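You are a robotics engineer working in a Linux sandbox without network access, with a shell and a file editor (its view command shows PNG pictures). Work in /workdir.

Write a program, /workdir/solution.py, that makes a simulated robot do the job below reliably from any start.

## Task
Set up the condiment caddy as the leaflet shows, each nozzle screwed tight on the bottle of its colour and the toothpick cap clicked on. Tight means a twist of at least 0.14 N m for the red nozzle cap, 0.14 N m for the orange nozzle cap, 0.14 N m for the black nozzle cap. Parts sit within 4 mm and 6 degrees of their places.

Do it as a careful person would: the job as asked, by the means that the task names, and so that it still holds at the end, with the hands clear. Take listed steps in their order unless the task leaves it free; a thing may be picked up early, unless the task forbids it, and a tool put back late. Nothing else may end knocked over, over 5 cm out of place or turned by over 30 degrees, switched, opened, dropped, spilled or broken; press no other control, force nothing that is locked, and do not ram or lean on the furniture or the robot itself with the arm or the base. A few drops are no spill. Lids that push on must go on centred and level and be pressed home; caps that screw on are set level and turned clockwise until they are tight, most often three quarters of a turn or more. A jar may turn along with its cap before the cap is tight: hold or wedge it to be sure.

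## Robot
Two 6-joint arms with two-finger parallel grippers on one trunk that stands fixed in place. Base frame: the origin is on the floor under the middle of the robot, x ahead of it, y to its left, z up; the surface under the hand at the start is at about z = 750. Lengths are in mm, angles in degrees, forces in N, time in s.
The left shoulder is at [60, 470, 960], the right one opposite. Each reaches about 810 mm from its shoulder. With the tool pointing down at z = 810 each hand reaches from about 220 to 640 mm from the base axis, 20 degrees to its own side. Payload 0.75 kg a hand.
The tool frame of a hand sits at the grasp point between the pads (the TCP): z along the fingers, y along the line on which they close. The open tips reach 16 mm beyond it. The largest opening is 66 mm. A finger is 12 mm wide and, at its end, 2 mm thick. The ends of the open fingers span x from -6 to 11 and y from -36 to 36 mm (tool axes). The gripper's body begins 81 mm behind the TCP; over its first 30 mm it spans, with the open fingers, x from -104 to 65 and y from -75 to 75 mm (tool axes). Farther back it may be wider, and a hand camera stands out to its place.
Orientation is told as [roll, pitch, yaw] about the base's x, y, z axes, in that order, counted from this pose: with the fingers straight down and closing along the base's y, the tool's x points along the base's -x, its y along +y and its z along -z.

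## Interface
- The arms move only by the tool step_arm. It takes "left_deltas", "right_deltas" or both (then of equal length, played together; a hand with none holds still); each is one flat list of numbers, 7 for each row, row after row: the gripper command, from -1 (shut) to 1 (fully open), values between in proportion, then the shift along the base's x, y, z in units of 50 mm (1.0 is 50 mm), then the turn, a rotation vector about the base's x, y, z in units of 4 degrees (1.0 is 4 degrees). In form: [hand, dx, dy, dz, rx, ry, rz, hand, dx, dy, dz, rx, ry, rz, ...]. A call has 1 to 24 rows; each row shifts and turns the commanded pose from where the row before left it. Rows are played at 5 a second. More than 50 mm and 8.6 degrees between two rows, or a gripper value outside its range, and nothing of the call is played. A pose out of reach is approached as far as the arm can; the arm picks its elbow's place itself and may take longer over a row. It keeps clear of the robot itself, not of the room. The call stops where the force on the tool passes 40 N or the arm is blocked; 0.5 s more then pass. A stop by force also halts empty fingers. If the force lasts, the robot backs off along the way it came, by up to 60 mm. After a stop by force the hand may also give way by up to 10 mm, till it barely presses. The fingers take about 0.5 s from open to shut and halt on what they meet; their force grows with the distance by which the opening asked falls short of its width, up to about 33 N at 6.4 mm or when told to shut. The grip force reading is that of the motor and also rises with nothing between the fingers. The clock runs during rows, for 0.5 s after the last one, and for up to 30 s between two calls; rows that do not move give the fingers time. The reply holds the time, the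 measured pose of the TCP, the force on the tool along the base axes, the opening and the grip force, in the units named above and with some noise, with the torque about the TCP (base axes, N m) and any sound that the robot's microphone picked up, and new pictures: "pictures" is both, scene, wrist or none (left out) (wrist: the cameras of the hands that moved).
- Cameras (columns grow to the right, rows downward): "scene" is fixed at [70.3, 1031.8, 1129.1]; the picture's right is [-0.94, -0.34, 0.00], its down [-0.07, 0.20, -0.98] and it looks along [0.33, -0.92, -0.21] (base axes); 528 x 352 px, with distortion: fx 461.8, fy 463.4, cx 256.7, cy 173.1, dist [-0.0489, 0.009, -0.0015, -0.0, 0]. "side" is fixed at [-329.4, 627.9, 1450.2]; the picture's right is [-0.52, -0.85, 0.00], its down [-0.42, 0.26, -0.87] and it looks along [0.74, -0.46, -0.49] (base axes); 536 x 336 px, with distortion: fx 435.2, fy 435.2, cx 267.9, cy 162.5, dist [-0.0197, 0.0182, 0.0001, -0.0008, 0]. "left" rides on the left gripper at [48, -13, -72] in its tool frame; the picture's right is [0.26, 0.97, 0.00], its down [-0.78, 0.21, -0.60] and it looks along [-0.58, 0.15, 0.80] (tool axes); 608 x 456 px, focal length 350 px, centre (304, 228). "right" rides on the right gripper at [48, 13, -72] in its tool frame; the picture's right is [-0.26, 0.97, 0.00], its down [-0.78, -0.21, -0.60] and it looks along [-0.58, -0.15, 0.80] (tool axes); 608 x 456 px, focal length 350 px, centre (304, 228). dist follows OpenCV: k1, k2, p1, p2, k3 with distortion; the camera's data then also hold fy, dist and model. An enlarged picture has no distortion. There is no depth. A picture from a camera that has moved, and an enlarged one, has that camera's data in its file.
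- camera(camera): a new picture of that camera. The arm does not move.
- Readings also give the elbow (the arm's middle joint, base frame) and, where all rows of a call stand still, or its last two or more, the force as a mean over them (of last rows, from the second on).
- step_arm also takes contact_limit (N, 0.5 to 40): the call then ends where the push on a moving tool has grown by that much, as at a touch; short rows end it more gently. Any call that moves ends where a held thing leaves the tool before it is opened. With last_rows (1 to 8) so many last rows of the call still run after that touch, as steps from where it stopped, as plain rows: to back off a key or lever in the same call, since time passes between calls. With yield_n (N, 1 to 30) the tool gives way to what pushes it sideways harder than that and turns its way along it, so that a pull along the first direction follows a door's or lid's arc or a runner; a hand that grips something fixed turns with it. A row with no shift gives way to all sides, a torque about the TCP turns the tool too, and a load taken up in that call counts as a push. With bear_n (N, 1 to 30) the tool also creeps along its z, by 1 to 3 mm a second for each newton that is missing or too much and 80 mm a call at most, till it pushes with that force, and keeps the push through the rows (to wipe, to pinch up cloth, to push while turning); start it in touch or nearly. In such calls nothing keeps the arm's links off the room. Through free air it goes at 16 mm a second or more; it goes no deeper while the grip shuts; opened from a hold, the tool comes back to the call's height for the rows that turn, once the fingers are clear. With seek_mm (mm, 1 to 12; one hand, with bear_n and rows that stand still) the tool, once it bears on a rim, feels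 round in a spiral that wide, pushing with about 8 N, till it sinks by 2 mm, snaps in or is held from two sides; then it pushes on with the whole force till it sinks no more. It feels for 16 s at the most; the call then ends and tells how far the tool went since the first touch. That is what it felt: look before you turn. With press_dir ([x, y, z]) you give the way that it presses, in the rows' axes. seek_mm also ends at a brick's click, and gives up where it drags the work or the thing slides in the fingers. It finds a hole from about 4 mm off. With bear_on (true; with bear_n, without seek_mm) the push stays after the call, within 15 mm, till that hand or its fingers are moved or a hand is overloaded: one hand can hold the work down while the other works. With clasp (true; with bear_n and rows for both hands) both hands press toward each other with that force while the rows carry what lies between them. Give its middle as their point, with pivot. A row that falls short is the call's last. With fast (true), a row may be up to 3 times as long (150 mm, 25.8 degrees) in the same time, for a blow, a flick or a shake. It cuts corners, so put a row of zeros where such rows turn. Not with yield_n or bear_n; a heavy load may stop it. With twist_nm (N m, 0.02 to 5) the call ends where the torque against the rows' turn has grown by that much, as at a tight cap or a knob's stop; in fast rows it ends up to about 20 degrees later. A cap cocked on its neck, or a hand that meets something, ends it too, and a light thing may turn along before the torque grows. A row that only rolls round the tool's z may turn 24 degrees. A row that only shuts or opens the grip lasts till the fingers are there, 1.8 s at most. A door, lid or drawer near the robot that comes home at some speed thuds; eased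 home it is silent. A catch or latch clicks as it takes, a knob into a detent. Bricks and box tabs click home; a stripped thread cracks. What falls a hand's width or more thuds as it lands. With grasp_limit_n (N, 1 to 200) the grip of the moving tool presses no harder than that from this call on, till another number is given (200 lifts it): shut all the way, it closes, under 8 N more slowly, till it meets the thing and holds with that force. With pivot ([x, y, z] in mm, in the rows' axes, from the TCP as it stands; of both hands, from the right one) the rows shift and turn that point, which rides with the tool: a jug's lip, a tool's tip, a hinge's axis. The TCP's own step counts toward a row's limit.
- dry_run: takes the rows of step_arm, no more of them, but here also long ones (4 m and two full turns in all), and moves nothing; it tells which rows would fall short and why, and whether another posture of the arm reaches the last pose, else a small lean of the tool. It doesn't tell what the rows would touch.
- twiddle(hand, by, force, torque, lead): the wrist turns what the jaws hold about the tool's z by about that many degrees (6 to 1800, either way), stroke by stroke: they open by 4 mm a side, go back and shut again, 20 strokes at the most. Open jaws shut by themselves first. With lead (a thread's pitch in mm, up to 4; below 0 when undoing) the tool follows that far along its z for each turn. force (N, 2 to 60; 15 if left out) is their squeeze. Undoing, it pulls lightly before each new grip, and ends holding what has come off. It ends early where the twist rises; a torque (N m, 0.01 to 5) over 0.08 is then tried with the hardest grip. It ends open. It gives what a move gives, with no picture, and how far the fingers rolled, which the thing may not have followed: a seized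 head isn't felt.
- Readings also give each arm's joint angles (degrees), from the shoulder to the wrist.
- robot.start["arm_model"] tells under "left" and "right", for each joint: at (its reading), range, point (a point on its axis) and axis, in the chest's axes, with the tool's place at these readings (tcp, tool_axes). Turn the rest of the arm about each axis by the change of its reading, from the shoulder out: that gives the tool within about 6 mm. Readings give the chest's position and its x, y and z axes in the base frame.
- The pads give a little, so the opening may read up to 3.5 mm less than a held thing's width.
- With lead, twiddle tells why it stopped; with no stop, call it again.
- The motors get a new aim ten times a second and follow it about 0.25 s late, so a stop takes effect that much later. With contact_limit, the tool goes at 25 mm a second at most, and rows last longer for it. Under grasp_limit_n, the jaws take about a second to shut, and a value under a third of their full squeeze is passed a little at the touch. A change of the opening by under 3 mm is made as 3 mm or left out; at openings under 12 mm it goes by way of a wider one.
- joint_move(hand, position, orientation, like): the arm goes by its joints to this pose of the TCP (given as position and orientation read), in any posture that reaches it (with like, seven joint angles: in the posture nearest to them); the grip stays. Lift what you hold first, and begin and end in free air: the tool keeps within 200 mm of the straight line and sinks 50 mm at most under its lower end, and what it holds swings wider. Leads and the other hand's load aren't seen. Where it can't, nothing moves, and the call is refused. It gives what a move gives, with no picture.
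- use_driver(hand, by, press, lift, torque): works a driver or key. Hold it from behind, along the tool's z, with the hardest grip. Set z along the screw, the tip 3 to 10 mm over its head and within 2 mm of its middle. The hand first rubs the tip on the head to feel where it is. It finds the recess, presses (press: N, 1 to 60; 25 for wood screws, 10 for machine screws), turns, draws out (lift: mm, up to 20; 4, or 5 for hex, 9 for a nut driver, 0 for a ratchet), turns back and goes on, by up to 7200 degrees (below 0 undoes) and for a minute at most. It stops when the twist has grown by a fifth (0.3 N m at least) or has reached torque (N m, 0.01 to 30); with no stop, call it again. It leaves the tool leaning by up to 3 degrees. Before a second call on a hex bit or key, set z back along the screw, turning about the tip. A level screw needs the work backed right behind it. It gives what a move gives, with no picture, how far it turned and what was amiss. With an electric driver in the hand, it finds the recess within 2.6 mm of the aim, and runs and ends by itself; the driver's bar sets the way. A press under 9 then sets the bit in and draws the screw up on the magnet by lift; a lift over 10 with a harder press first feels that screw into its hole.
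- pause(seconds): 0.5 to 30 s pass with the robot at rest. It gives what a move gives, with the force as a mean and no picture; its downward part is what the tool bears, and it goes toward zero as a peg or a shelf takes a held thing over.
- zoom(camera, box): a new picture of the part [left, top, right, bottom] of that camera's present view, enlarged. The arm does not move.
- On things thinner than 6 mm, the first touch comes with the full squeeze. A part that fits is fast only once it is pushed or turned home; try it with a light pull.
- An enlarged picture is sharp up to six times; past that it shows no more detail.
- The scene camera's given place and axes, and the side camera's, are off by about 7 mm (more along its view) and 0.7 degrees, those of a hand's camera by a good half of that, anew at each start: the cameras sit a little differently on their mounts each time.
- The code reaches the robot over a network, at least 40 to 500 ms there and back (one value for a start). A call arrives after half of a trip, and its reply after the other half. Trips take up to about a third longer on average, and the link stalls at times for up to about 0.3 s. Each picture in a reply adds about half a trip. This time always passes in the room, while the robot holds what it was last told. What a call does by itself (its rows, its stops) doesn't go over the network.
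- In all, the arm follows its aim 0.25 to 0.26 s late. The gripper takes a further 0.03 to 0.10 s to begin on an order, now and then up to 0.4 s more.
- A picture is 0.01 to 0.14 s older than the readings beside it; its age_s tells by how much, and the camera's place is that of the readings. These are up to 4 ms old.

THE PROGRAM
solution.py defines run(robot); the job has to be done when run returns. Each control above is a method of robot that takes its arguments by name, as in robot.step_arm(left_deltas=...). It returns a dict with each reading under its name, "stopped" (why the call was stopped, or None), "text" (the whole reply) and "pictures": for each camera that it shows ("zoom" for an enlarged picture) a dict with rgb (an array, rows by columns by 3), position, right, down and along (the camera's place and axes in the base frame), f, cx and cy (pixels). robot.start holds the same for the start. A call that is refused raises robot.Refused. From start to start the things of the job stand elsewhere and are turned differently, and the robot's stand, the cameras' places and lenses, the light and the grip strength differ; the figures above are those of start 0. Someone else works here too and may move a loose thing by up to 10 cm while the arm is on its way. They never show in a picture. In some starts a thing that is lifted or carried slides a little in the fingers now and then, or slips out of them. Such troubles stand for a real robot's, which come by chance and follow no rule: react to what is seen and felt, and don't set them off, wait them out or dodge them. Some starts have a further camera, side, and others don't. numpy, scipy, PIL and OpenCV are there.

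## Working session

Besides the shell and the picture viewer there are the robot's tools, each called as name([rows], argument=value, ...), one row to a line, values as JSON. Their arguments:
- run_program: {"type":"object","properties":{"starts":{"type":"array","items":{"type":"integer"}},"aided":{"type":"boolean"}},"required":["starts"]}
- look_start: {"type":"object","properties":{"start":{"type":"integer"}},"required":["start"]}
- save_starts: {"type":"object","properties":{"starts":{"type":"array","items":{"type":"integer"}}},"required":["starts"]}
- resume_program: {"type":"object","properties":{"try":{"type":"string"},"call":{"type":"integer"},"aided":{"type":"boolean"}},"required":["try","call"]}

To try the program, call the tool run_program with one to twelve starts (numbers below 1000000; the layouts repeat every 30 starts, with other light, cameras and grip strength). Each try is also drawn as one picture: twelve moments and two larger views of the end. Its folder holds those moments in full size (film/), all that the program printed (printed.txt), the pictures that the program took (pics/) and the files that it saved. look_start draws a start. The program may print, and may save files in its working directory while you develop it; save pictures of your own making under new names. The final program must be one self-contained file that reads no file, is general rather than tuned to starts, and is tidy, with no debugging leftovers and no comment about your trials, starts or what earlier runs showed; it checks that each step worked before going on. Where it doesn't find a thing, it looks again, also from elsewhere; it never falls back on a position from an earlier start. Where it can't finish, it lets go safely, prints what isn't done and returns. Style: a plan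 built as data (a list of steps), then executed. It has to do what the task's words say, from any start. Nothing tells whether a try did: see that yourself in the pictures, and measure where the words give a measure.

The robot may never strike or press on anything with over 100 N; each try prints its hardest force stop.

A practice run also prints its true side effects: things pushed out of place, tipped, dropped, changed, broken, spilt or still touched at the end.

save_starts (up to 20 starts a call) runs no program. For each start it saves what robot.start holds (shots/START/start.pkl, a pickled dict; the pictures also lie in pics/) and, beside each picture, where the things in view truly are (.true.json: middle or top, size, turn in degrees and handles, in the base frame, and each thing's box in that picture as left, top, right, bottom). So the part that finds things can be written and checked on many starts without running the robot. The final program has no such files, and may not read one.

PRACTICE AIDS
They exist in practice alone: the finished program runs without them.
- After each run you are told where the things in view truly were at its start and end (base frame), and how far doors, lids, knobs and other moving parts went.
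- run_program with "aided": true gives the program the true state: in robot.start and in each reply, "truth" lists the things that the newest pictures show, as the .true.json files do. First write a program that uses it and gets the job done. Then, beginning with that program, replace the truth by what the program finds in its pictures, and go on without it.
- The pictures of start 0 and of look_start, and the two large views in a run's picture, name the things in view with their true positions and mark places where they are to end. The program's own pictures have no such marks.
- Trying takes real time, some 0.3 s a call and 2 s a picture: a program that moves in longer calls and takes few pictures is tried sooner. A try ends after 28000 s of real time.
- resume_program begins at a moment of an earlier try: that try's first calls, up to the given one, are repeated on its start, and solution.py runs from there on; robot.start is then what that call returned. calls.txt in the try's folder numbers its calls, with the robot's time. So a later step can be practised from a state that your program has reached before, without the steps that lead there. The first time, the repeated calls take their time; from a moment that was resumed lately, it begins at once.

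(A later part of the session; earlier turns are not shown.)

```bash
cd /workdir && cat src/40_edges.py src/45_find.py src/60_calibrate.py
```

```text
# ---------------------------------------------------------------- fitting shapes to pictures

def unhidden(points, eye, placed, shrink=1.5):
    """Which points an eye sees past some shapes."""
    seen = np.ones(len(points), bool)
    for shape, T in placed:
        back = inverse(T)
        seen &= ~shape.hides(apply(back, points), apply(back, eye), shrink)
    return seen


class View:
    """A picture with its camera's pose and the things that stand in front of the camera."""

    def __init__(self, picture, camera, screens=(), gain=1.0):
        self.rgb = picture["rgb"]
        self.gain = gain
        self.image = cv2.GaussianBlur(self.rgb.astype(np.float32), (0, 0), 0.7)
        self.focal = picture["f"]
        self.centre = np.array([picture["cx"], picture["cy"]]) - 0.5
        self.size = np.array(self.rgb.shape[1::-1])
        self.camera = camera
        self.screens = list(screens)
        self.arm = self.q = None

    def taken_at(self, q):
        """The same picture, as if its arm had had these joint angles."""
        view, tool = copy.copy(self), self.arm.tool(q)
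        view.camera, view.screens = tool @ self.arm.mount, self.arm.fingers(tool, self.arm.opening)
        return view

    def project(self, points):
        """Pixels and depths of points in the base frame."""
        local = (points - self.camera[:3, 3]) @ self.camera[:3, :3]
        depth = local[..., 2]
        return self.centre + self.focal * local[..., :2] / np.maximum(depth, 1)[..., None], depth

    def inside(self, pixels, margin=3):
        return ((pixels > margin) & (pixels < self.size - 1 - margin)).all(axis=-1)

    def clear(self, points, others=()):
        """Which points neither the hand nor the other things hide."""
        return unhidden(points, self.camera[:3, 3], [*self.screens, *others], -0.8)

    def blanked(self, mask, placed):
        for shape, T in placed:
            for solid in shape.solids:
                pixels, depth = self.project(apply(T, solid))
                if depth.max() > 20:
                    outline = cv2.convexHull(np.clip(pixels, -9000, 9000).astype(np.int32))
                    cv2.fillConvexPoly(mask, outline, 0)
                    cv2.polylines(mask, [outline], True, 0, 6)
        return mask

    def window(self):
        """Ones where the picture shows more than the hand's own fingers."""
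        return self.blanked(np.pad(np.ones(self.size[::-1] - 4, np.uint8), 2), self.screens)

    def without(self, placed):
        """The same view with known things left out of its window."""
        view = copy.copy(self)
        view.window = self.blanked(self.window.copy(), placed)
        return view

    def lines(self):
        """From 0 to 1: how clearly a thin bright line runs by each pixel."""
        light = np.log(self.image[..., 2] + 20)
        ridge = cv2.dilate(cv2.morphologyEx(light, cv2.MORPH_TOPHAT, np.ones((7, 7))), np.ones((3, 3)))
        return ridge ** 2 / (ridge ** 2 + 0.06)

    def greens(self):
        """The same view showing only what is green, without its grooves and glints."""
        red, green, blue = cv2.split(self.image * np.float32(self.gain))
        share = np.clip((green - red - np.maximum(blue - green, 0)) / (green + 20) / 0.12 - 0.35, 0, 1)
        view = copy.copy(self)
        view.image = cv2.merge([cv2.GaussianBlur(
            60 + 40 * cv2.morphologyEx(share, cv2.MORPH_CLOSE, np.ones((9, 9))), (0, 0), 0.7)] * 3)
        return view

    def colours(self, points, image=None):
        """The colours at a grid of points, and which of these are in view."""
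        pixels, depth = self.project(points)
        seen = (lookup(self.window, pixels) > 0) & (depth > 20)
        return lookup(self.image, pixels) * self.gain if image is None else lookup(image, pixels), seen


def lookup(image, pixels):
    pixels = pixels.astype(np.float32)
    return cv2.remap(image, pixels[..., 0], pixels[..., 1], cv2.INTER_LINEAR,
                     borderMode=cv2.BORDER_REPLICATE)


@dataclass
class Contour:
    """The lines of a shape that a view should show, as points."""
    points: np.ndarray
    pixels: np.ndarray
    across: np.ndarray
    slope: np.ndarray
    weight: np.ndarray
    outer: np.ndarray


def contour(view, shape, T, others=(), most=350):
    eye = apply(inverse(T), view.camera[:3, 3])
    rays = unit(eye - shape.points)
    left, right = (shape.left * rays).sum(1), (shape.right * rays).sum(1)
    outer = left * right < 0
    index = np.flatnonzero(outer | (shape.sharp & (left > 0.08) & (right > 0.08)))
    pixels, depth = view.project(apply(T, shape.points[index]))
    index = index[view.inside(pixels) & (depth > 20)]
    index = index[~shape.hides(shape.points[index], eye, 0.15)]
    index = index[view.clear(apply(T, shape.points[index]), others)]
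    thinning = max(1.0, len(index) / most)
    index = index[np.arange(0, len(index) - 0.5, thinning).astype(int)]
    points = apply(T, shape.points[index])
    pixels, depth = view.project(points)
    step = view.project(points + 0.01 * shape.tangents[index] @ T[:3, :3].T)[0] - pixels
    across = unit(step[:, ::-1] * [-1, 1])
    sideways = -(across * (pixels - view.centre)).sum(1)
    gradient = np.c_[across * view.focal, sideways] / depth[:, None] @ view.camera[:3, :3].T
    slope = np.c_[gradient, np.cross(points - apply(T, shape.middle), gradient)]
    weight = np.minimum(1, 100 * norm(step) * thinning / 5)
    return Contour(shape.points[index], pixels, across, slope, weight, outer[index])


def edges_across(view, lines, reach, count=6):
    """Offsets and strengths of the clearest edges that run beside each point of a contour."""
    offsets = np.arange(-reach - 1.5, reach + 1.6, 0.5)
    along = lines.across[:, None, ::-1] * [-1, 1]
    grid = lines.pixels[:, None] + offsets[None, :, None] * lines.across[:, None]
    before, middle, after = (lookup(view.image, grid + s * along) for s in (-1.3, 0, 1.3))
    values = (before + middle + after) / 3
    change = values[:, 2:] - values[:, :-2]
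    size = np.sqrt((change ** 2).sum(2) + 3 * change.var(axis=2) * 3)
    lengthwise = norm(after - before)[:, 1:-1] / 2.6
    light = values[:, 1:-1].mean(2) + 40
    a, b, c = size[:, :-2], size[:, 1:-1], size[:, 2:]
    contrast = np.maximum(b - 1.5 * lengthwise[:, 1:-1], 0) / light[:, 1:-1]
    strength = contrast ** 2 / (contrast ** 2 + 0.07 ** 2) * (1 + np.minimum(contrast, 0.3)) / 1.3
    strength *= (b > a) & (b >= c) & view.inside(grid[:, 2:-2], 1)
    place = offsets[2:-2] + 0.25 * (a - c) / np.minimum(a - 2 * b + c, -1e-6)
    best = np.argsort(-strength, axis=1)[:, :count]
    return np.take_along_axis(place, best, 1), np.take_along_axis(strength, best, 1)


@dataclass
class Fit:
    """support: the share of the expected lines that was found; amount: how much was expected."""
    pose: np.ndarray
    support: float = 0.0
    amount: float = 0.0
    information: np.ndarray = field(default_factory=lambda: np.zeros((6, 6)))


def freedom(xy, z=0.0, lean=0.0, yaw=0.0):
    """How far a pose may be off: shifts and turns along the base's axes."""
    return np.diag([xy, xy, z, lean, lean, yaw])


def search(slope, weight, places, strengths, rounds=6, count=500):
    """The change of pose, in units of its spread, that puts most lines on edges."""
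    size = slope.shape[1]
    crowd = np.vstack([np.zeros(size), RANDOM.normal(size=(count, size))])
    reach = norm(slope)
    for level in range(rounds):
        scale = 0.35 * 0.6 ** level
        width = np.maximum(scale * reach, 0.8)[:, None]
        ticks = np.linspace(-1, 1, 161) * (3 * reach[:, None] + 3)
        table = (strengths[:, None] * np.exp(
            -0.5 * ((ticks[..., None] - places[:, None]) / width[..., None]) ** 2)).max(axis=2)
        column = np.clip(np.rint(80 + 80 * (crowd @ slope.T) / ticks[:, -1]), 0, 160).astype(int)
        score = table[np.arange(len(slope)), column] @ weight / weight.sum()
        order = np.argsort(0.004 * (crowd ** 2).sum(1) - score)
        best = crowd[order[:40]]
        parents = best[RANDOM.integers(40, size=count)]
        spread = scale * RANDOM.uniform(0.2, 1.2, (count, 1))
        crowd = np.vstack([best, parents + spread * RANDOM.normal(size=(count, size))])
    return crowd[0]


def fit(views, shape, T, spread, others=(), passes=(1.0, 0.25, 0.0, 0.0), blur=0.25, worth=np.inf):
    """Moves a shape, within the given spread, until its lines lie on the pictures' edges.

    worth: as how many independent measurements a picture counts at the most
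    """
    views = [*views, *(view.greens for view in views if shape is BUNDLE)]
    spread = spread[:, norm(spread.T) > 0]
    total, result = np.zeros(spread.shape[1]), Fit(T)
    for share in passes:
        found = [(view, contour(view, shape, T, others)) for view in views]
        found = [(view, lines) for view, lines in found if len(lines.weight) > 5]
        if not found:
            return Fit(T)
        slope = np.vstack([lines.slope for _, lines in found])
        weight = np.concatenate([lines.weight * np.where(lines.outer, 1, 0.6) for _, lines in found])
        moved = slope @ spread
        reach = np.clip(np.ceil(2.5 * share * np.percentile(norm(moved), 80)), 4, 60)
        places, strengths = (np.vstack(part) for part in
                             zip(*[edges_across(view, lines, reach) for view, lines in found]))
        change = np.zeros_like(total)
        if share:
            change = share * search(moved * share, weight, places, strengths)
        noise = np.hypot(0.45, blur * norm(slope[:, :3]))
        for width in (2.5, 1.8, 1.3, 1.0, 1.0):
            miss = (places - (moved @ change)[:, None]) / noise[:, None]
            match = strengths * np.exp(-0.5 * (miss / (1.3 * width)) ** 2)
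            k = match.argmax(axis=1)[:, None]
            match, miss = (np.take_along_axis(x, k, 1)[:, 0] for x in (match, miss))
            trust = weight * match / noise ** 2 * min(1, worth * len(found) / weight.sum())
            change += np.linalg.solve(moved.T @ (moved * trust[:, None]) + np.eye(len(total)),
                                      moved.T @ (trust * miss * noise) - total - change)
        total += change
        step = spread @ change
        T = shifted(turned(T, rot(step[3:]), apply(T, shape.middle)), step[:3])
        result = Fit(T, weight @ match / weight.sum(), weight.sum(),
                     slope.T @ (slope * trust[:, None]))
    return result


# ---------------------------------------------------------------- finding things

TABLE_COLOUR = np.array([125, 95, 66])
COLOURS = {  # in shade, in bright light, and how closely the hue keeps to that
    "wood": ((88, 59, 33), (200, 160, 155), 0.08), "beech": ((160, 117, 62), (220, 184, 134), 0.06),
    "pale": ((135, 130, 100), (255, 255, 245), 0.07), "grey": ((34, 31, 27), (218, 222, 223), 0.06),
    "relish": ((70, 84, 28), (125, 140, 90), 0.09), "teal": ((37, 67, 52), (116, 196, 160), 0.13),
    "green": ((17, 40, 19), (97, 167, 108), 0.16), "sky": ((53, 62, 66), (173, 217, 242), 0.09),
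    "blue": ((24, 31, 53), (89, 139, 236), 0.18), "brown": ((32, 20, 14), (130, 62, 24), 0.065),
    "red": ((54, 8, 1), (243, 91, 75), 0.17), "orange": ((73, 28, 1), (255, 160, 66), 0.18),
    "black": ((17, 9, 4), (50, 46, 44), 0.1), "paper": ((110, 98, 76), (200, 204, 215), 0.05)}
CELL = 4.0
TABLE_SIZE = np.array([700, 1004])


def likeness(rgb, colour):
    """From 0 to 1: how well balanced pixels match a colour, in whatever light."""
    dark, bright, hue = COLOURS[colour]
    axes = np.float32([[1 / hue, 0, 1.6], [-1 / hue, -1 / hue, 1.6], [0, 1 / hue, 1.6]])
    dark, bright, shade = (np.log(np.float32(x) + 8) @ axes for x in (dark, bright, rgb))
    shade, track = shade - dark, bright - dark
    shade -= np.clip(shade @ track / (track @ track), 0, 1)[..., None] * track
    return np.exp(-np.einsum("...i,...i", shade, shade) / 4)


def vote(views, points, colour, others=None):
    """The share of the views that show a colour at each of a grid of points, and their number."""
    total, count = np.zeros(points.shape[:2]), np.zeros(points.shape[:2])
    for view in views:
        rgb, seen = view.colours(points, view.lines if colour == "line" else None)
        if others is not None:
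            seen &= view.clear(points[0], others)
        total[seen] += rgb[seen] if colour == "line" else likeness(rgb[seen], colour)
        count += seen
    return total / (count + 0.6), count


def table_grid(low, high, z=0.0):
    xs, ys = (np.arange(a, b, CELL) for a, b in zip(low, high))
    return np.stack([*np.meshgrid(xs, ys), np.full((len(ys), len(xs)), TABLE + z)], -1)


def outskirts(thing, T):
    """Points on the table around a thing."""
    points = apply(T, thing.shape.corners)
    points = points[points[:, 2] < points[:, 2].min() + 45]
    ways = ring(0, 1)[::6] @ rz(heading(T[:3, 0])).T
    return (points[(points @ ways.T).argmax(axis=0)] + 16 * ways) * (1 - UP)


def proposals(views, thing, rests, area, allowed, count=12):
    """The poses on the table at which the views best show a thing's colours."""
    grid, found = table_grid(*area), []

    @functools.cache
    def layer(colour, z):
        return np.float32(vote(views, grid + z * UP, colour)[0])

    def share(colour, points):
        return sum(cv2.warpAffine(
            layer(colour, 6 * round(z / 6)), np.array([[1, 0, -x / CELL], [0, 1, -y / CELL]]),
            grid.shape[1::-1], flags=cv2.INTER_NEAREST) for x, y, z in points) / len(points)

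    for rest in rests:
        period = thing.period if rest[2, 2] > 0.99 else 2 * np.pi
        step = np.clip(12 / thing.shape.radius, 4 * DEG, 15 * DEG)
        yaws = np.arange(-35 * DEG, 35 * DEG, step) if thing.shape is LEAFLET else np.arange(0, period or step, step)
        for yaw in yaws:
            T = pose(rz(yaw)) @ rest
            around = outskirts(thing, T)
            score = allowed * np.sqrt(share("wood", around))
            for colour, points in thing.paint.items():
                points = apply(T, points)
                contrast = share(colour, points) - 0.6 * share(colour, around + np.median(points[:, 2]) * UP)
                score *= np.maximum(contrast, 0.01) ** (1 / len(thing.paint))
            for _ in range(3):
                _, peak, _, (column, row) = cv2.minMaxLoc(score)
                found.append((peak, shifted(T, grid[row, column])))
                cv2.circle(score, (column, row), 6, 0, -1)
    chosen = []
    for peak, T in sorted(found, key=lambda item: -item[0]):
        ends = apply(T, [thing.shape.low, thing.shape.high] if thing.period else
                     [thing.shape.low * UP, thing.shape.high * UP])
        if len(chosen) < count and peak > 0.4 * (chosen[0][0] if chosen else 0.1) and all(
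                norm(ends - old).max() > 0.35 * thing.shape.radius for _, _, old in chosen):
            chosen.append((peak, T, ends))
    return [T for _, T, _ in chosen]


def colour_volume(rig, views, thing, grid):
    """How well the views agree on a thing's main colour, in cells over a part of the table."""
    colour, others = next(iter(thing.paint)), [other for other in rig.things.values()
                                               if other is not thing and other.pose is not None]
    views = [view.without([(other.shape, other.pose) for other in others if colour in other.paint])
             for view in views]
    known = Obstacles([*rig.room.items(), *((other.shape, other.pose) for other in others if other.grips)])
    layers = []
    for z in np.arange(0, 170, CELL):
        share, count = vote(views, grid + z * UP, colour)
        free = known.gaps((grid + z * UP).reshape(-1, 3), floor=False).reshape(share.shape) > -2
        layers.append(free * share * count / (count + 1))
    return np.pad(layers, 1)


def tumbles(rig, views, thing, area, count=10):
    """The poses, at any height and angle, in which a thing best fills a patch of its colour."""
    grid, shape = table_grid(*area), thing.shape
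    volume = colour_volume(rig, views, thing, grid)
    cloud = RANDOM.uniform(shape.low - 14, shape.high + 14, (3000, 3))
    outside = np.min([(cloud @ planes[:, :3].T + planes[:, 3]).max(axis=1) for planes in shape.planes], axis=0)
    within, around = cloud[outside < 0][:60], cloud[abs(outside - 10) < 4][:90]

    def score(middles, turns):
        def filling(probes):
            cells = (middles[:, None] + (probes - shape.middle) @ turns.transpose(0, 2, 1) - grid[0, 0]) / CELL
            cells = np.clip(cells[..., ::-1] + 1.5, 0, np.array(volume.shape) - 1).astype(int)
            return volume[cells[..., 0], cells[..., 1], cells[..., 2]].mean(axis=1)

        return filling(within) - 0.8 * filling(around)

    odds = np.maximum(gaussian_filter(volume, 1) - gaussian_filter(volume, shape.radius / 6), 1e-3).ravel() ** 4
    cells = np.unravel_index(RANDOM.choice(len(odds), 6000, p=odds / odds.sum()), volume.shape)
    middles, turns = grid[0, 0] + CELL * (np.transpose(cells[::-1]) - 1), Rotation.random(6000).as_matrix()
    best = np.argsort(-score(middles, turns))[:80]
    for step in 0.8 ** np.arange(14):
        change = step * RANDOM.normal(size=(2400, 6)) * (np.arange(2400) % 30 > 0)[:, None]
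        middles = middles[best].repeat(30, axis=0) + change[:, :3] * shape.radius / 6
        turns = Rotation.from_rotvec(0.4 * change[:, 3:]).as_matrix() @ turns[best].repeat(30, axis=0)
        best = score(middles, turns).reshape(80, 30).argmax(axis=1) + 30 * np.arange(80)
    chosen = []
    for k in best[np.argsort(-score(middles[best], turns[best]))]:
        T = pose(turns[k], middles[k] - turns[k] @ shape.middle)
        if len(chosen) < count and all(distance(thing, T, P) > 0.3 * shape.radius for P in chosen):
            chosen.append(T)
    return chosen


def painted(views, thing, T, others):
    """How well the views show a thing's colours at a pose, and what share of it they can see."""
    votes = [vote(views, apply(T, points)[None], colour, others) for colour, points in thing.paint.items()]
    return (np.mean([(share * (count + 0.6)).sum() / (count.sum() + 0.5) for share, count in votes]),
            np.mean([count.mean() for _, count in votes]))


def clearest(views, thing, T, others, count):
    """The views that show most of a thing, from different sides."""
    points, chosen = apply(T, thing.shape.skin), []
    merit = {}
    for view in views:
        pixels, depth = view.project(points)
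        seen = view.inside(pixels) & (depth > 20)
        if seen.any():
            merit[view] = view.clear(points[seen], others).sum() / np.sqrt(depth[seen].mean())
    while merit and len(chosen) < count:
        chosen.append(max(merit, key=merit.get))
        del merit[chosen[-1]]
        for view in merit:
            apart = angle(*(v.camera[:3, 3] - points.mean(axis=0) for v in (view, chosen[-1])))
            merit[view] *= min(1, 0.6 + apart)
    return chosen


def borne(rig, thing, T):
    """Whether something would hold a thing up at this pose."""
    skin = apply(T, thing.shape.skin)
    return skin[:, 2].min() > TABLE - 7 and Obstacles([*rig.room.items(), *rig.placed([thing])]).gaps(skin).min() < 7


def best_supported(rig, views, thing, poses, reach=5.0, enough=0.5, resting=True):
    """The pose, near one of these, that the views bear out best, with its merit from 0 to 1."""
    others, best = rig.placed([thing]), (0.0, None)
    turn = np.clip(2 * reach / thing.shape.radius, 3 * DEG, 18 * DEG)
    for T in poses:
        spread = freedom(reach, 0, 0, turn * bool(thing.period or abs(T[2, 2]) < 0.99))
        found = fit(clearest(views, thing, T, others, 4), thing.shape, T,
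                    spread if resting else freedom(reach, reach, turn, turn), others, blur=0.6)
        merit = found.support * np.sqrt(painted(views, thing, found.pose, others)[0])
        if not resting:
            merit *= 0.87 if borne(rig, thing, found.pose) else 0.2
        best = better(best, (merit, found.pose))
        if merit > enough:
            break
    return best


def better(*candidates):
    return max(candidates, key=lambda candidate: candidate[0])


def detect(rig, views, thing, rests, area=None):
    """Searches the table, or a part of it, for a thing."""
    area = rig.table if area is None else area
    grid = table_grid(*area)
    cells = grid.reshape(-1, 3)
    known = Obstacles([(shape, T) for shape, T in [*rig.room.items(), *rig.placed([thing])]
                       if shape is not RACK or thing.topple is not None])
    allowed = (rig.inside_table(cells) > 0) & (known.gaps(cells + 14 * UP, floor=False) > 8)
    unexplained = [view.without(rig.placed([thing])) for view in views]
    poses = proposals(unexplained, thing, rests, area, np.float32(allowed).reshape(grid.shape[:2]))
    return best_supported(rig, views, thing, poses, max(5, thing.shape.radius / 18))


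def table_corners(views):
    """The near right and the far left corner of the table."""
    grid = table_grid((120, -720), (700, 620))

    def edges(axis):
        total, count, step = 0, 0, 2.5 * np.eye(3)[axis]
        for view in views:
            (a, seen), (b, _) = view.colours(grid + step), view.colours(grid - step)
            change = norm(cv2.blur(np.log((a + 8) / (b + 8)), (15, 1) if axis else (1, 15)))
            total, count = total + seen * change ** 2 / (change ** 2 + 0.04), count + seen
        return cv2.blur(total / (count + 0.5), (1, 3) if axis else (3, 1))

    width = round(TABLE_SIZE[1] / CELL)
    sides = edges(1)[:, 25:].mean(axis=1)
    rows = np.arange(width) + (sides[:-width] + sides[width:]).argmax()
    wood = vote(views, grid[rows], "wood")[0].mean(axis=0)
    front = edges(0)[rows].mean(axis=0) + np.convolve(wood, np.repeat([1, 0, -1], [12, 1, 12]) / 20, "same")
    corner = grid[rows[0], 12 + front[12:70].argmax(), :2]
    return corner, corner + TABLE_SIZE
# ---------------------------------------------------------------- calibrating on the caddy

ERROR_SPREAD = np.r_[np.array([1.5, 1.5, 2, 3, 3, 3]) * DEG, [3] * 3, [0.4 * DEG] * 3,
                     [3] * 3, [0.8 * DEG] * 3]


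def tool_axes(azimuth, tilt, lean=0.0, spin=0.0):
    """The tool pointing down, then tipped outward along an azimuth."""
    return rz(azimuth) @ ry(-tilt) @ rx(lean) @ TOOL_DOWN @ rz(spin)


def aimed(arm, target, distance, axes):
    """Joint angles that show a point a little above the middle of the hand's picture."""
    ray = axes @ arm.mount[:3, :3] @ unit(np.array([0, -0.18, 1]))
    return arm.joints(pose(axes, target - distance * ray - axes @ arm.mount[:3, 3]))


def viewpoints(rig, arm, target, distances, count, wide=1.0, room=30):
    """Random clear postures from which the hand's camera is turned to a point."""
    obstacles, found = rig.obstacles(arm), []
    outward = heading(target - arm.shoulder)
    for _ in range(count * 15):
        axes = tool_axes(outward + wide * RANDOM.uniform(-60, 60) * DEG,
                         RANDOM.uniform(-35, 35) * DEG, wide * RANDOM.uniform(-25, 25) * DEG)
        q = aimed(arm, target, RANDOM.uniform(*distances), axes)
        if (q is not None and arm.tool(q)[0, 3] > NEAREST + 30
                and rig.gap(arm, q, obstacles, WIDEST) > room):
            found.append(q)
            if len(found) == count:
                break
    return found


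def view_from(rig, arm, q):
    rig.travel(arm, q, 6)
    if arm.grip < WIDEST:
        rig.open(arm, WIDEST)
    return rig.snap(arm)


def park(rig, arm):
    """Moves an arm out of the other's way."""
    place = arm.shoulder + [270, -30 * arm.side, 110]
    q = arm.joints(pose(tool_axes(0, 0), place))
    if abs(q - arm.aim).max() > 2 * DEG:
        rig.travel(arm, q, 0)


def caddy_candidates(view):
    """Poses at which the picture shows dark pockets in a bright top, laid out as the caddy's."""
    cell, half = 3.0, 56
    xs, ys = np.arange(120, 860, cell), np.arange(-520, 320, cell)
    plane = np.stack([*np.meshgrid(xs, ys), np.full((len(ys), len(xs)), TABLE + CADDY_TOP)], -1)
    light = np.log(lookup(view.image, view.project(plane)[0])[..., :2].sum(2) + 20)
    detail = np.clip(light - cv2.GaussianBlur(light, (0, 0), 6), -0.25, 0.25)
    drawn = np.zeros((2 * half + 1,) * 2, np.float32)
    for x, y, *size in [(0, 0, 135, 80, 0), *POCKETS.values()]:
        corners = ring(0, *size, x=x, y=y)[:, :2] / cell + half
        cv2.fillPoly(drawn, [(corners * 8).astype(np.int32)], float(size[0] == 135), shift=3)
    drawn -= cv2.GaussianBlur(drawn, (0, 0), 4)
    found = []
    for yaw, scale in itertools.product(range(0, 360, 5), (0.94, 1, 1.06)):
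        turn = cv2.getRotationMatrix2D((half, half), -yaw, scale)
        match = cv2.matchTemplate(detail, cv2.warpAffine(drawn, turn, drawn.shape), cv2.TM_CCORR)
        _, score, _, (column, row) = cv2.minMaxLoc(match)
        top = plane[row + half, column + half]
        top = top + (top - view.camera[:3, 3]) * (1 / scale - 1)
        found.append((score / scale, pose(rz(yaw * DEG), top - CADDY_TOP * UP)))
    return [T for _, T in sorted(found, key=lambda item: -item[0])[:5]]


def sight_caddy(view, guess, spread):
    """The caddy's pose as one picture alone shows it."""
    best = fit([view], CADDY, guess, spread) if guess is not None else Fit(None)
    if best.support < 0.5:
        best = max([best] + [fit([view], CADDY, T, freedom(5, 9, 2.5 * DEG, 2.5 * DEG))
                             for T in caddy_candidates(view)], key=lambda found: found.support)
    if best.support > 0.25:
        best = fit([view], CADDY, best.pose, freedom(3, 4, DEG, DEG), passes=(0.4, 0, 0), blur=0)
    return best


def adjust(rig, sightings, state):
    """Finds the caddy's place and both arms' errors from what the cameras saw of the caddy."""
    spread = np.r_[500, 500, 10, ERROR_SPREAD, ERROR_SPREAD]

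    def adopt(x):
        rig.things["caddy"].pose = pose(rz(x[2]), (x[0], x[1], TABLE))
        for arm, errors in zip(rig.arms, x[3:].reshape(2, -1)):
            arm.set_errors(errors)

    def residuals(scaled):
        adopt(scaled * spread)
        caddy, out = rig.things["caddy"].pose, [scaled]
        for arm, q, seen, weights in sightings:
            T = arm.tool(q) @ arm.mount @ seen
            miss = weights @ np.r_[apply(T, CADDY.middle) - apply(caddy, CADDY.middle),
                                   rotvec(T[:3, :3] @ caddy[:3, :3].T)]
            out.append(miss / (1 + miss @ miss / 30) ** 0.25)
        return np.concatenate(out)

    state = least_squares(residuals, state / spread, max_nfev=12).x * spread
    adopt(state)
    return state


def calibrate(rig, count=8):
    """Looks at the caddy from many sides with each hand; returns the views."""
    caddy, sightings, views, state = rig.things["caddy"], [], [], None
    floor = np.diag([0.25] * 3 + [0.05 * DEG] * 3) ** 2
    for arm in rig.arms[::-1]:
        park(rig, rig.other(arm))
        used = []
        for _ in range(2 * count):
            if caddy.pose is None:
                target = np.array([490, -100, TABLE]) + RANDOM.normal(0, 8, 3) * len(views) * (1 - UP)
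                choices = viewpoints(rig, arm, target, (400, 460), 20, 0.4)
                q = max(choices, key=lambda q: -(arm.tool(q) @ arm.mount)[2, 2])
            else:
                choices = viewpoints(rig, arm, caddy.middle, (240, 400), 40, min(1, 0.4 + len(used) / 3))
                q = max(choices, key=lambda q: min(
                    norm((q - old) * [2, 1.5, 1.5, 1, 1, 0.6]) for old in used or [-q]))
            view = view_from(rig, arm, q)
            views.append(view)
            doubt = 1 / (1 + len(used))
            seen = sight_caddy(view, caddy.pose, freedom(14, 10, 2.5 * DEG, 2.5 * DEG) * doubt)
            if seen.support < 0.4:
                continue
            used.append(q)
            weights = np.linalg.cholesky(np.linalg.inv(
                4 * np.linalg.inv(seen.information + 1e-6 * np.eye(6)) + floor)).T
            sightings.append((arm, view.q, inverse(view.camera) @ seen.pose, weights))
            if state is None:
                state = np.r_[seen.pose[:2, 3], heading(seen.pose[:3, 0]), np.zeros(36)]
            state = adjust(rig, sightings, state)
            if len(used) == count:
                break
        if len(used) < 4:
            raise Trouble("the caddy is not to be seen")
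    views = [view.taken_at(view.q) for view in views]
    for arm in rig.arms:
        around = [view.colours(apply(caddy.pose, ring(0, 170))[None]) for view in views if view.arm is arm]
        arm.gain *= TABLE_COLOUR / np.median(np.vstack([rgb[seen] for rgb, seen in around]), axis=0)
    return views
```

View /workdir/start0/pics/000_scene.png

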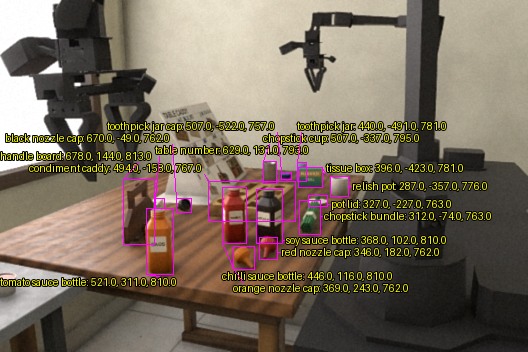

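```bash
cd /workdir; ls dev/*.png | head -50; ls runs | grep -i "^00[0-3]" 
```

```text
dev/lay0.png
dev/lay1.png
dev/sc0.png
dev/sc1.png
dev/sd0.png
dev/t.png
dev/t2.png
003_start1
```

```bash
cd /workdir && ls runs | head -20; ls runs/003_start1/pics | head -30; ls runs/036_start53 | grep -v "^v\|ck_"; cat shots/0/pics/000_scene.true.json 2>/dev/null | head -c 2500; ls shots/0 shots/0/pics
```

```text
003_start1
004_start0
005_start0
006_start27
006_start5
007_start5
008_start5
009_start5
010_start27
010_start5
011_start5
012_start0
012_start5
013_start5
014_start5
015_start5
016_start5
017_start5
018_start12
018_start13
000_left.json
000_left.png
000_right.json
000_right.png
000_scene.json
000_scene.png
000_side.json
000_side.png
calls.txt
film
film.png
log.txt
pics
printed.txt
raw.pkl
solution.py
{"time_s": 0.0, "things": [{"name": "condiment caddy", "centre": [494.0, -158.0, 767.0], "size": [270.0, 160.0, 34.0], "yaw": -91.0, "tilt": 0, "foot_top_z": [750.0, 784.0], "box": [208, 181, 295, 221]}, {"name": "handle board", "centre": [678.0, 144.0, 813.0], "size": [198.0, 12.0, 110.0], "yaw": -74.0, "tilt": 0, "foot_top_z": [758.0, 868.0], "box": [123, 179, 154, 244]}, {"name": "table number", "centre": [629.0, 131.0, 793.0], "size": [56.0, 4.0, 70.0], "yaw": -74.0, "tilt": 0, "foot_top_z": [758.0, 828.0], "box": [155, 198, 164, 208]}, {"name": "chilli sauce bottle", "centre": [446.0, 116.0, 810.0], "size": [46.0, 46.0, 120.0], "yaw": 122.0, "tilt": 0, "foot_top_z": [750.0, 870.0], "box": [222, 187, 246, 243]}, {"name": "tomato sauce bottle", "centre": [521.0, 311.0, 810.0], "size": [46.0, 46.0, 120.0], "yaw": 25.0, "tilt": 0, "foot_top_z": [750.0, 870.0], "box": [146, 208, 173, 274]}, {"name": "soy sauce bottle", "centre": [368.0, 102.0, 810.0], "size": [46.0, 46.0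, 120.0], "yaw": -12.0, "tilt": 0, "foot_top_z": [750.0, 870.0], "box": [256, 189, 282, 243]}, {"name": "relish pot", "centre": [287.0, -357.0, 776.0], "size": [54.0, 54.0, 52.0], "yaw": -63.0, "tilt": 0, "foot_top_z": [750.0, 802.0], "box": [330, 176, 348, 196]}, {"name": "pot lid", "centre": [327.0, -227.0, 763.0], "size": [55.0, 55.0, 26.0], "yaw": 86.0, "tilt": 0, "foot_top_z": [750.0, 776.0], "box": [308, 195, 327, 206]}, {"name": "chopstick cup", "centre": [507.0, -337.0, 795.0], "size": [44.0, 44.0, 90.0], "yaw": 16.0, "tilt": 0, "foot_top_z": [750.0, 840.0], "box": [263, 161, 276, 183]}, {"name": "chopstick bundle", "centre": [312.0, -74.0, 763.0], "size": [31.0, 27.0, 200.0], "yaw": -173.0, "tilt": 90, "foot_top_z": [750.0, 777.0], "box": [299, 200, 320, 234]}, {"name": "toothpick jar", "centre": [440.0, -491.0, 781.0], "size": [32.0, 32.0, 62.0], "yaw": 49.0, "tilt": 0, "foot_top_z": [750.0, 812.0], "box": [297, 162, 306, 181]}, {"name": "tissue box", "centre": [396.0, -423.0, 781.0], "size": [76.0, 24.0, 62.0], "yaw": 19.0, "tilt": 0, "foot_top_z": [750.0, 812.0], "box": [298, 167, 322, 187]}, {"name": "red nozzle cap", "centre": [346.0, 182.0, 762.0], "size": [34.0, 34.0, 44.0], "yaw": 97.0, "tilt": 116, "foot_top_z": [737.0, 787.0], "box": [259, 237, 277, 259]}, {"name": "orange nozzle cap", "centre": [369.0, 243.0, 762.0], "size": [34.0, 34.0, 44.0], "yaw": 152.0, "tilt": 116, "foot_top_z": [737.0, 787.0], "box": [233, 246, 254, 269]}, {"name": "black nozzle cap", "centre": [6shots/0:
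pics
start.pkl

shots/0/pics:
000_left.json
000_left.png
000_left.true.json
000_right.json
000_right.png
000_right.true.json
000_scene.json
000_scene.png
000_scene.true.json
000_side.json
000_side.png
000_side.true.json
```

```bash
cd /workdir && for r in 004_start0 005_start0 006_start5 007_start5; do echo $r; ls runs/$r/pics | grep png | tr '\n' ' '; echo; done; ls runs/004_start0 runs/005_start0
```

```text
004_start0
000_left.png 000_right.png 000_scene.png 000_side.png 001_zoom.png 002_zoom.png 003_zoom.png 004_zoom.png 
005_start0
000_left.png 000_right.png 000_scene.png 000_side.png 094_right.png 095_zoom.png 096_scene.png 099_right.png 
006_start5
000_left.png 000_right.png 000_scene.png 000_side.png 005_left.png 008_left.png 010_left.png 013_left.png 015_left.png 017_left.png 020_left.png 023_left.png 026_left.png 028_left.png 030_left.png 033_left.png 035_left.png 038_left.png 040_left.png 043_left.png 046_left.png 049_left.png 051_left.png 054_left.png 056_left.png 059_left.png 063_left.png 065_left.png 067_left.png 070_left.png 072_left.png 074_left.png 077_right.png 079_right.png 082_right.png 084_right.png 087_right.png 089_right.png 091_right.png 094_right.png 096_right.png 098_right.png 101_right.png 103_right.png 105_right.png 108_right.png 110_right.png 113_right.png 115_right.png 117_right.png 120_right.png 122_right.png 124_right.png 127_right.png 130_right.png 132_right.png 135_right.png 137_right.png 139_right.png 141_right.png 
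007_start5
000_left.png 000_right.png 000_scene.png 000_side.png 006_zoom.png 010_zoom.png 013_zoom.png 015_zoom.png 019_zoom.png 022_zoom.png 026_zoom.png 032_zoom.png 036_zoom.png 040_zoom.png 044_zoom.png 047_zoom.png 051_zoom.png 054_zoom.png 056_zoom.png 059_zoom.png 063_zoom.png 065_zoom.png 068_zoom.png 073_zoom.png 077_zoom.png 081_zoom.png 083_zoom.png 085_zoom.png 090_zoom.png 093_zoom.png 096_zoom.png 100_zoom.png 102_zoom.png 105_zoom.png 107_zoom.png 111_zoom.png 113_zoom.png 117_zoom.png 119_zoom.png 121_zoom.png 124_zoom.png 127_zoom.png 129_zoom.png 132_zoom.png 134_zoom.png 136_zoom.png 140_zoom.png 142_zoom.png 144_zoom.png 146_zoom.png 151_zoom.png 155_zoom.png 157_zoom.png 159_zoom.png 161_zoom.png 163_zoom.png 
runs/004_start0:
calls.txt
film
film.png
pics
printed.txt
solution.py
z0_zoom.png
z1_zoom.png
z2_zoom.png
z3_zoom.png

runs/005_start0:
calls.txt
film
film.png
pics
printed.txt
solution.py
```

View /workdir/runs/005_start0/pics/095_zoom.png

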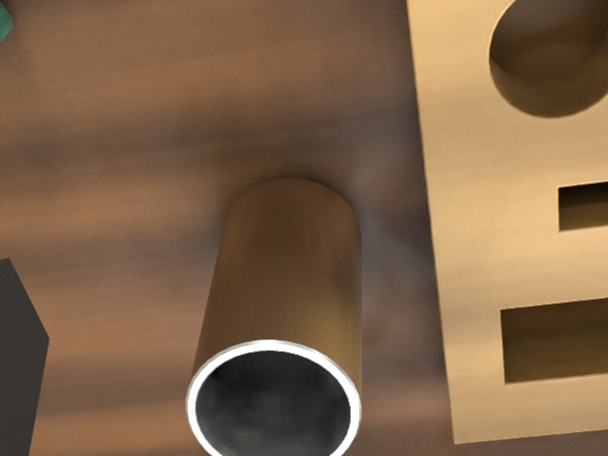

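View /workdir/runs/036_start53/film.png

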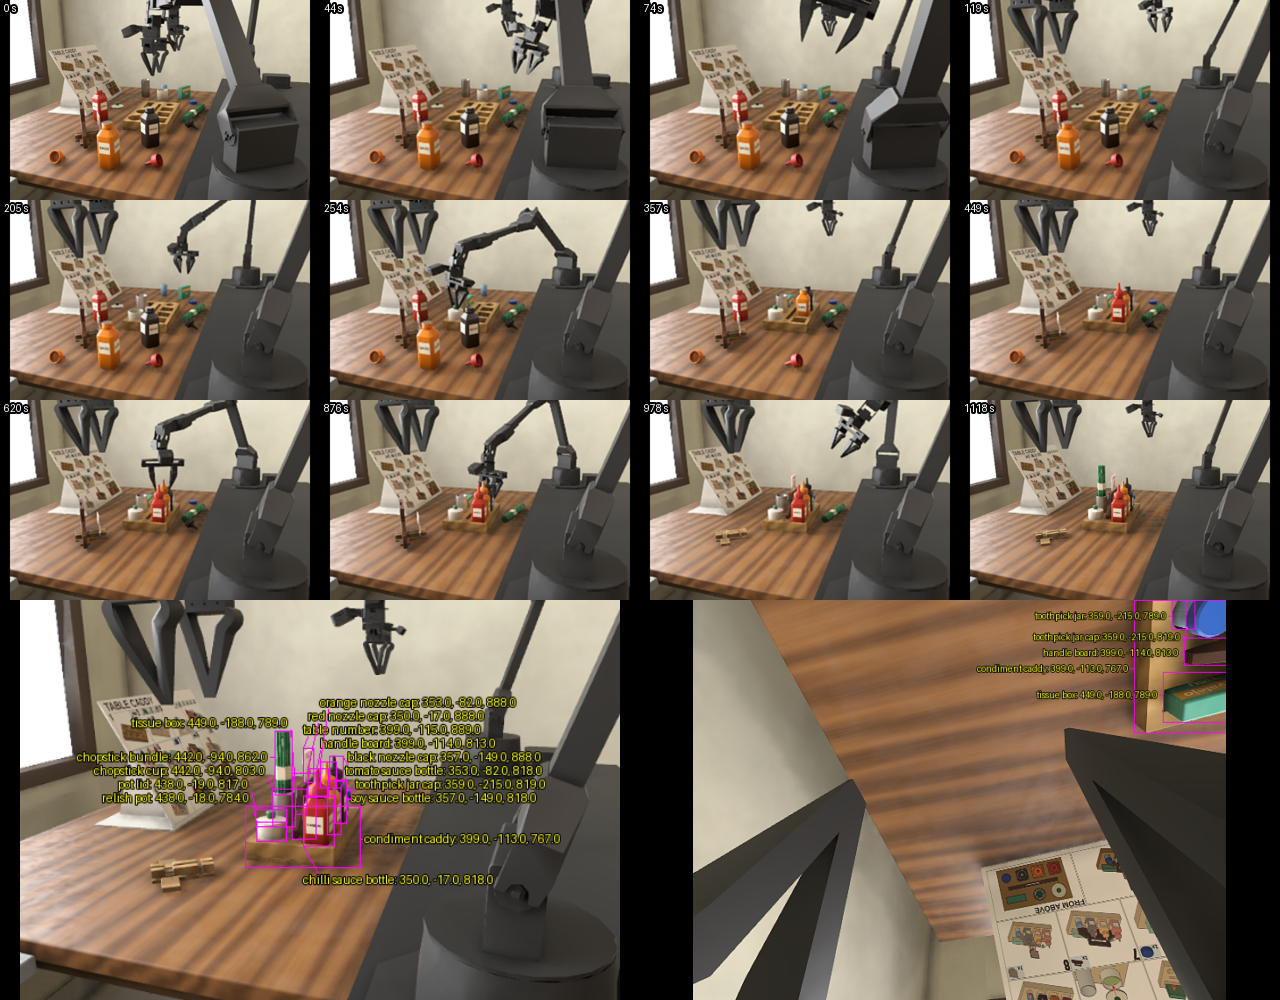

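```bash
cd /workdir && python3 - <<'E'
import glob,json,cv2,numpy as np
# pick the picture of run 007 that shows most of the leaflet
best=[]
for f in glob.glob('runs/007_start5/pics/*zoom.png')+glob.glob('runs/006_start*/pics/*.png')+glob.glob('runs/004_start0/z*.png')+glob.glob('runs/008_start5/pics/*.png'):
    im=cv2.imread(f);h=cv2.cvtColor(im,cv2.COLOR_BGR2HSV);e=cv2.Canny(im,60,140)
    best.append((((h[...,1]<60)&(h[...,2]>120)&(cv2.blur(e,(21,21))>15)).mean(),f))
for b in sorted(best)[::-1][:8]: print(b)
fs=[f for _,f in sorted(best)[::-1][:4]]
ims=[cv2.resize(cv2.imread(f),(800,600)) for f in fs]
cv2.imwrite('dev/t.png',np.vstack([np.hstack(ims[:2]),np.hstack(ims[2:])]))
E
```

```text
(np.float64(0.24087956302823232), 'runs/004_start0/z1_zoom.png')
(np.float64(0.2171557594644506), 'runs/004_start0/z2_zoom.png')
(np.float64(0.20516206617514834), 'runs/004_start0/z0_zoom.png')
(np.float64(0.16610038665743307), 'runs/006_start5/pics/033_left.png')
(np.float64(0.15789473684210525), 'runs/006_start5/pics/074_left.png')
(np.float64(0.15001731301939059), 'runs/007_start5/pics/006_zoom.png')
(np.float64(0.14338065558633425), 'runs/006_start5/pics/065_left.png')
(np.float64(0.13979902469990765), 'runs/007_start5/pics/107_zoom.png')
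```

View /workdir/dev/t.png

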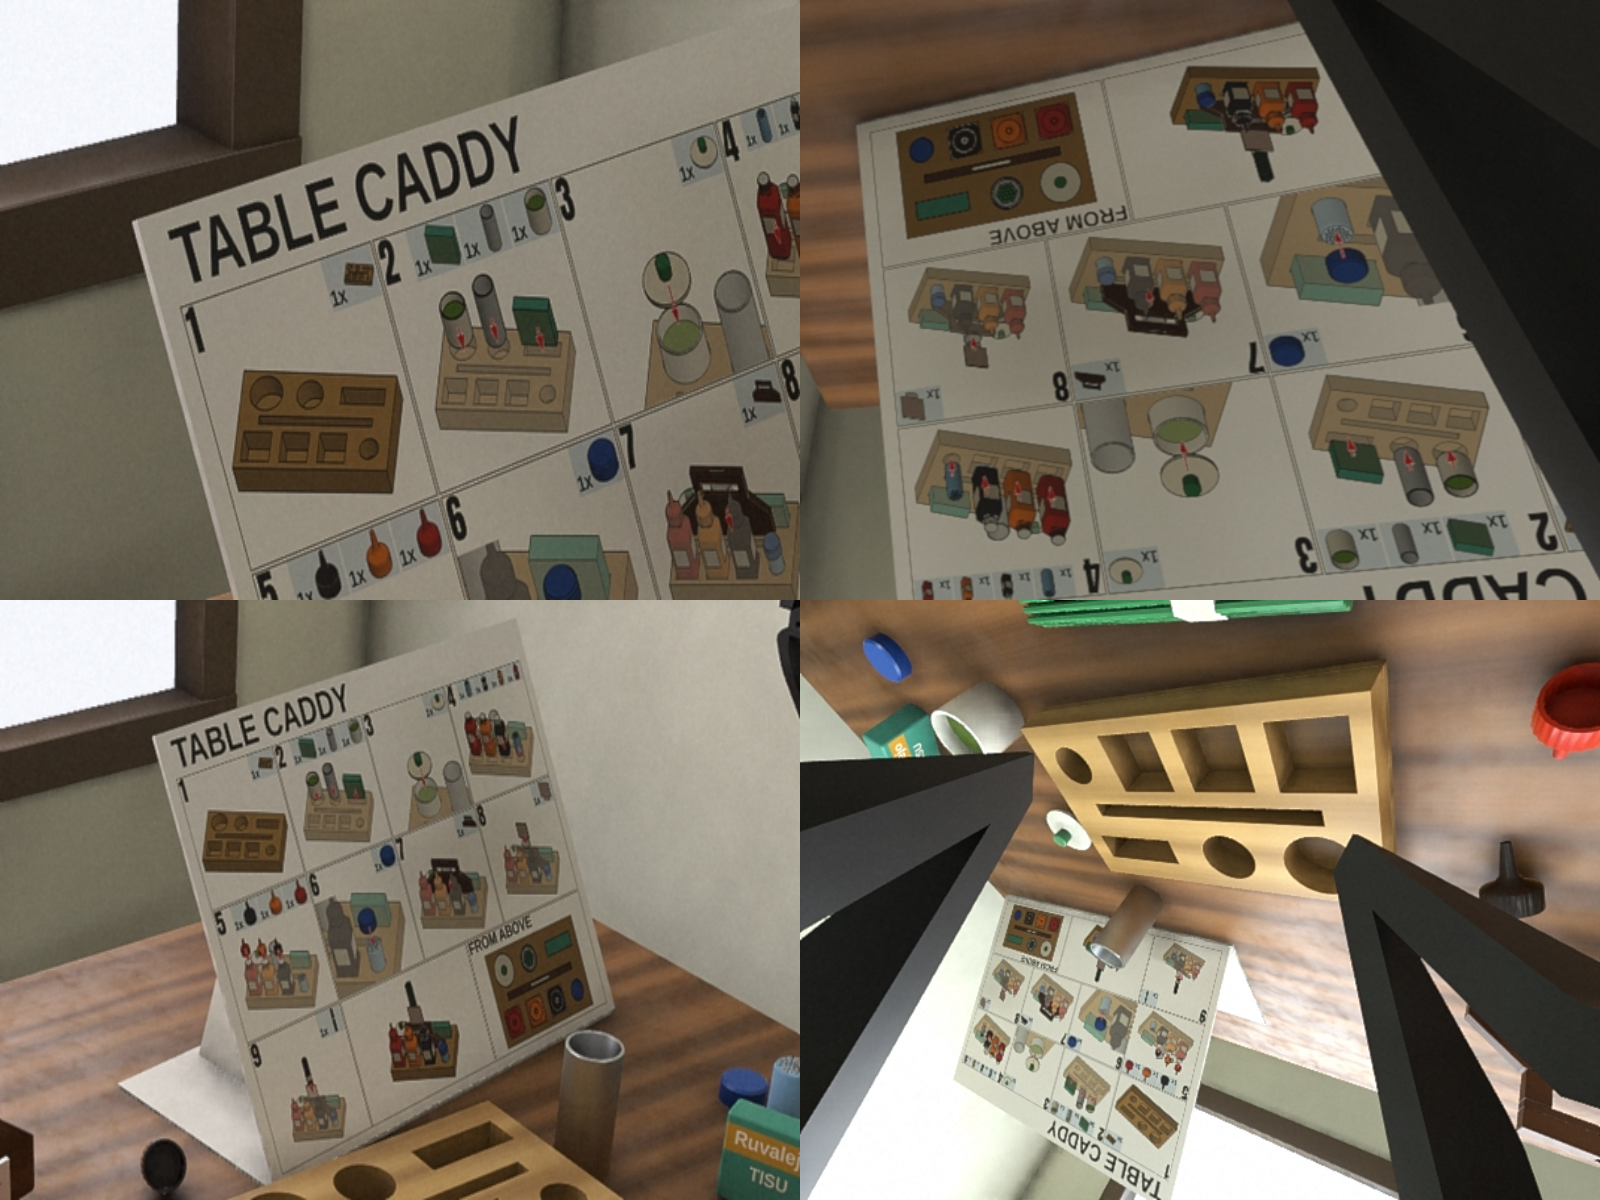

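```bash
cd /workdir && python3 - <<'E'
import glob,json,cv2,numpy as np
best=[]
for f in glob.glob('runs/007_start5/pics/*zoom.png'):
    im=cv2.imread(f);h=cv2.cvtColor(im,cv2.COLOR_BGR2HSV)
    best.append((((h[...,1]>170)&(h[...,2]>120)&((h[...,0]<16)|(h[...,0]>170))).mean(),f))
fs=[f for _,f in sorted(best)[::-1][:9]];print(fs)
ims=[cv2.resize(cv2.imread(f),(520,390)) for f in fs]
cv2.imwrite('dev/t.png',np.vstack([np.hstack(ims[k:k+3]) for k in (0,3,6)]))
E
```

```text
['runs/007_start5/pics/040_zoom.png', 'runs/007_start5/pics/006_zoom.png', 'runs/007_start5/pics/163_zoom.png', 'runs/007_start5/pics/044_zoom.png', 'runs/007_start5/pics/015_zoom.png', 'runs/007_start5/pics/047_zoom.png', 'runs/007_start5/pics/146_zoom.png', 'runs/007_start5/pics/013_zoom.png', 'runs/007_start5/pics/032_zoom.png']
```

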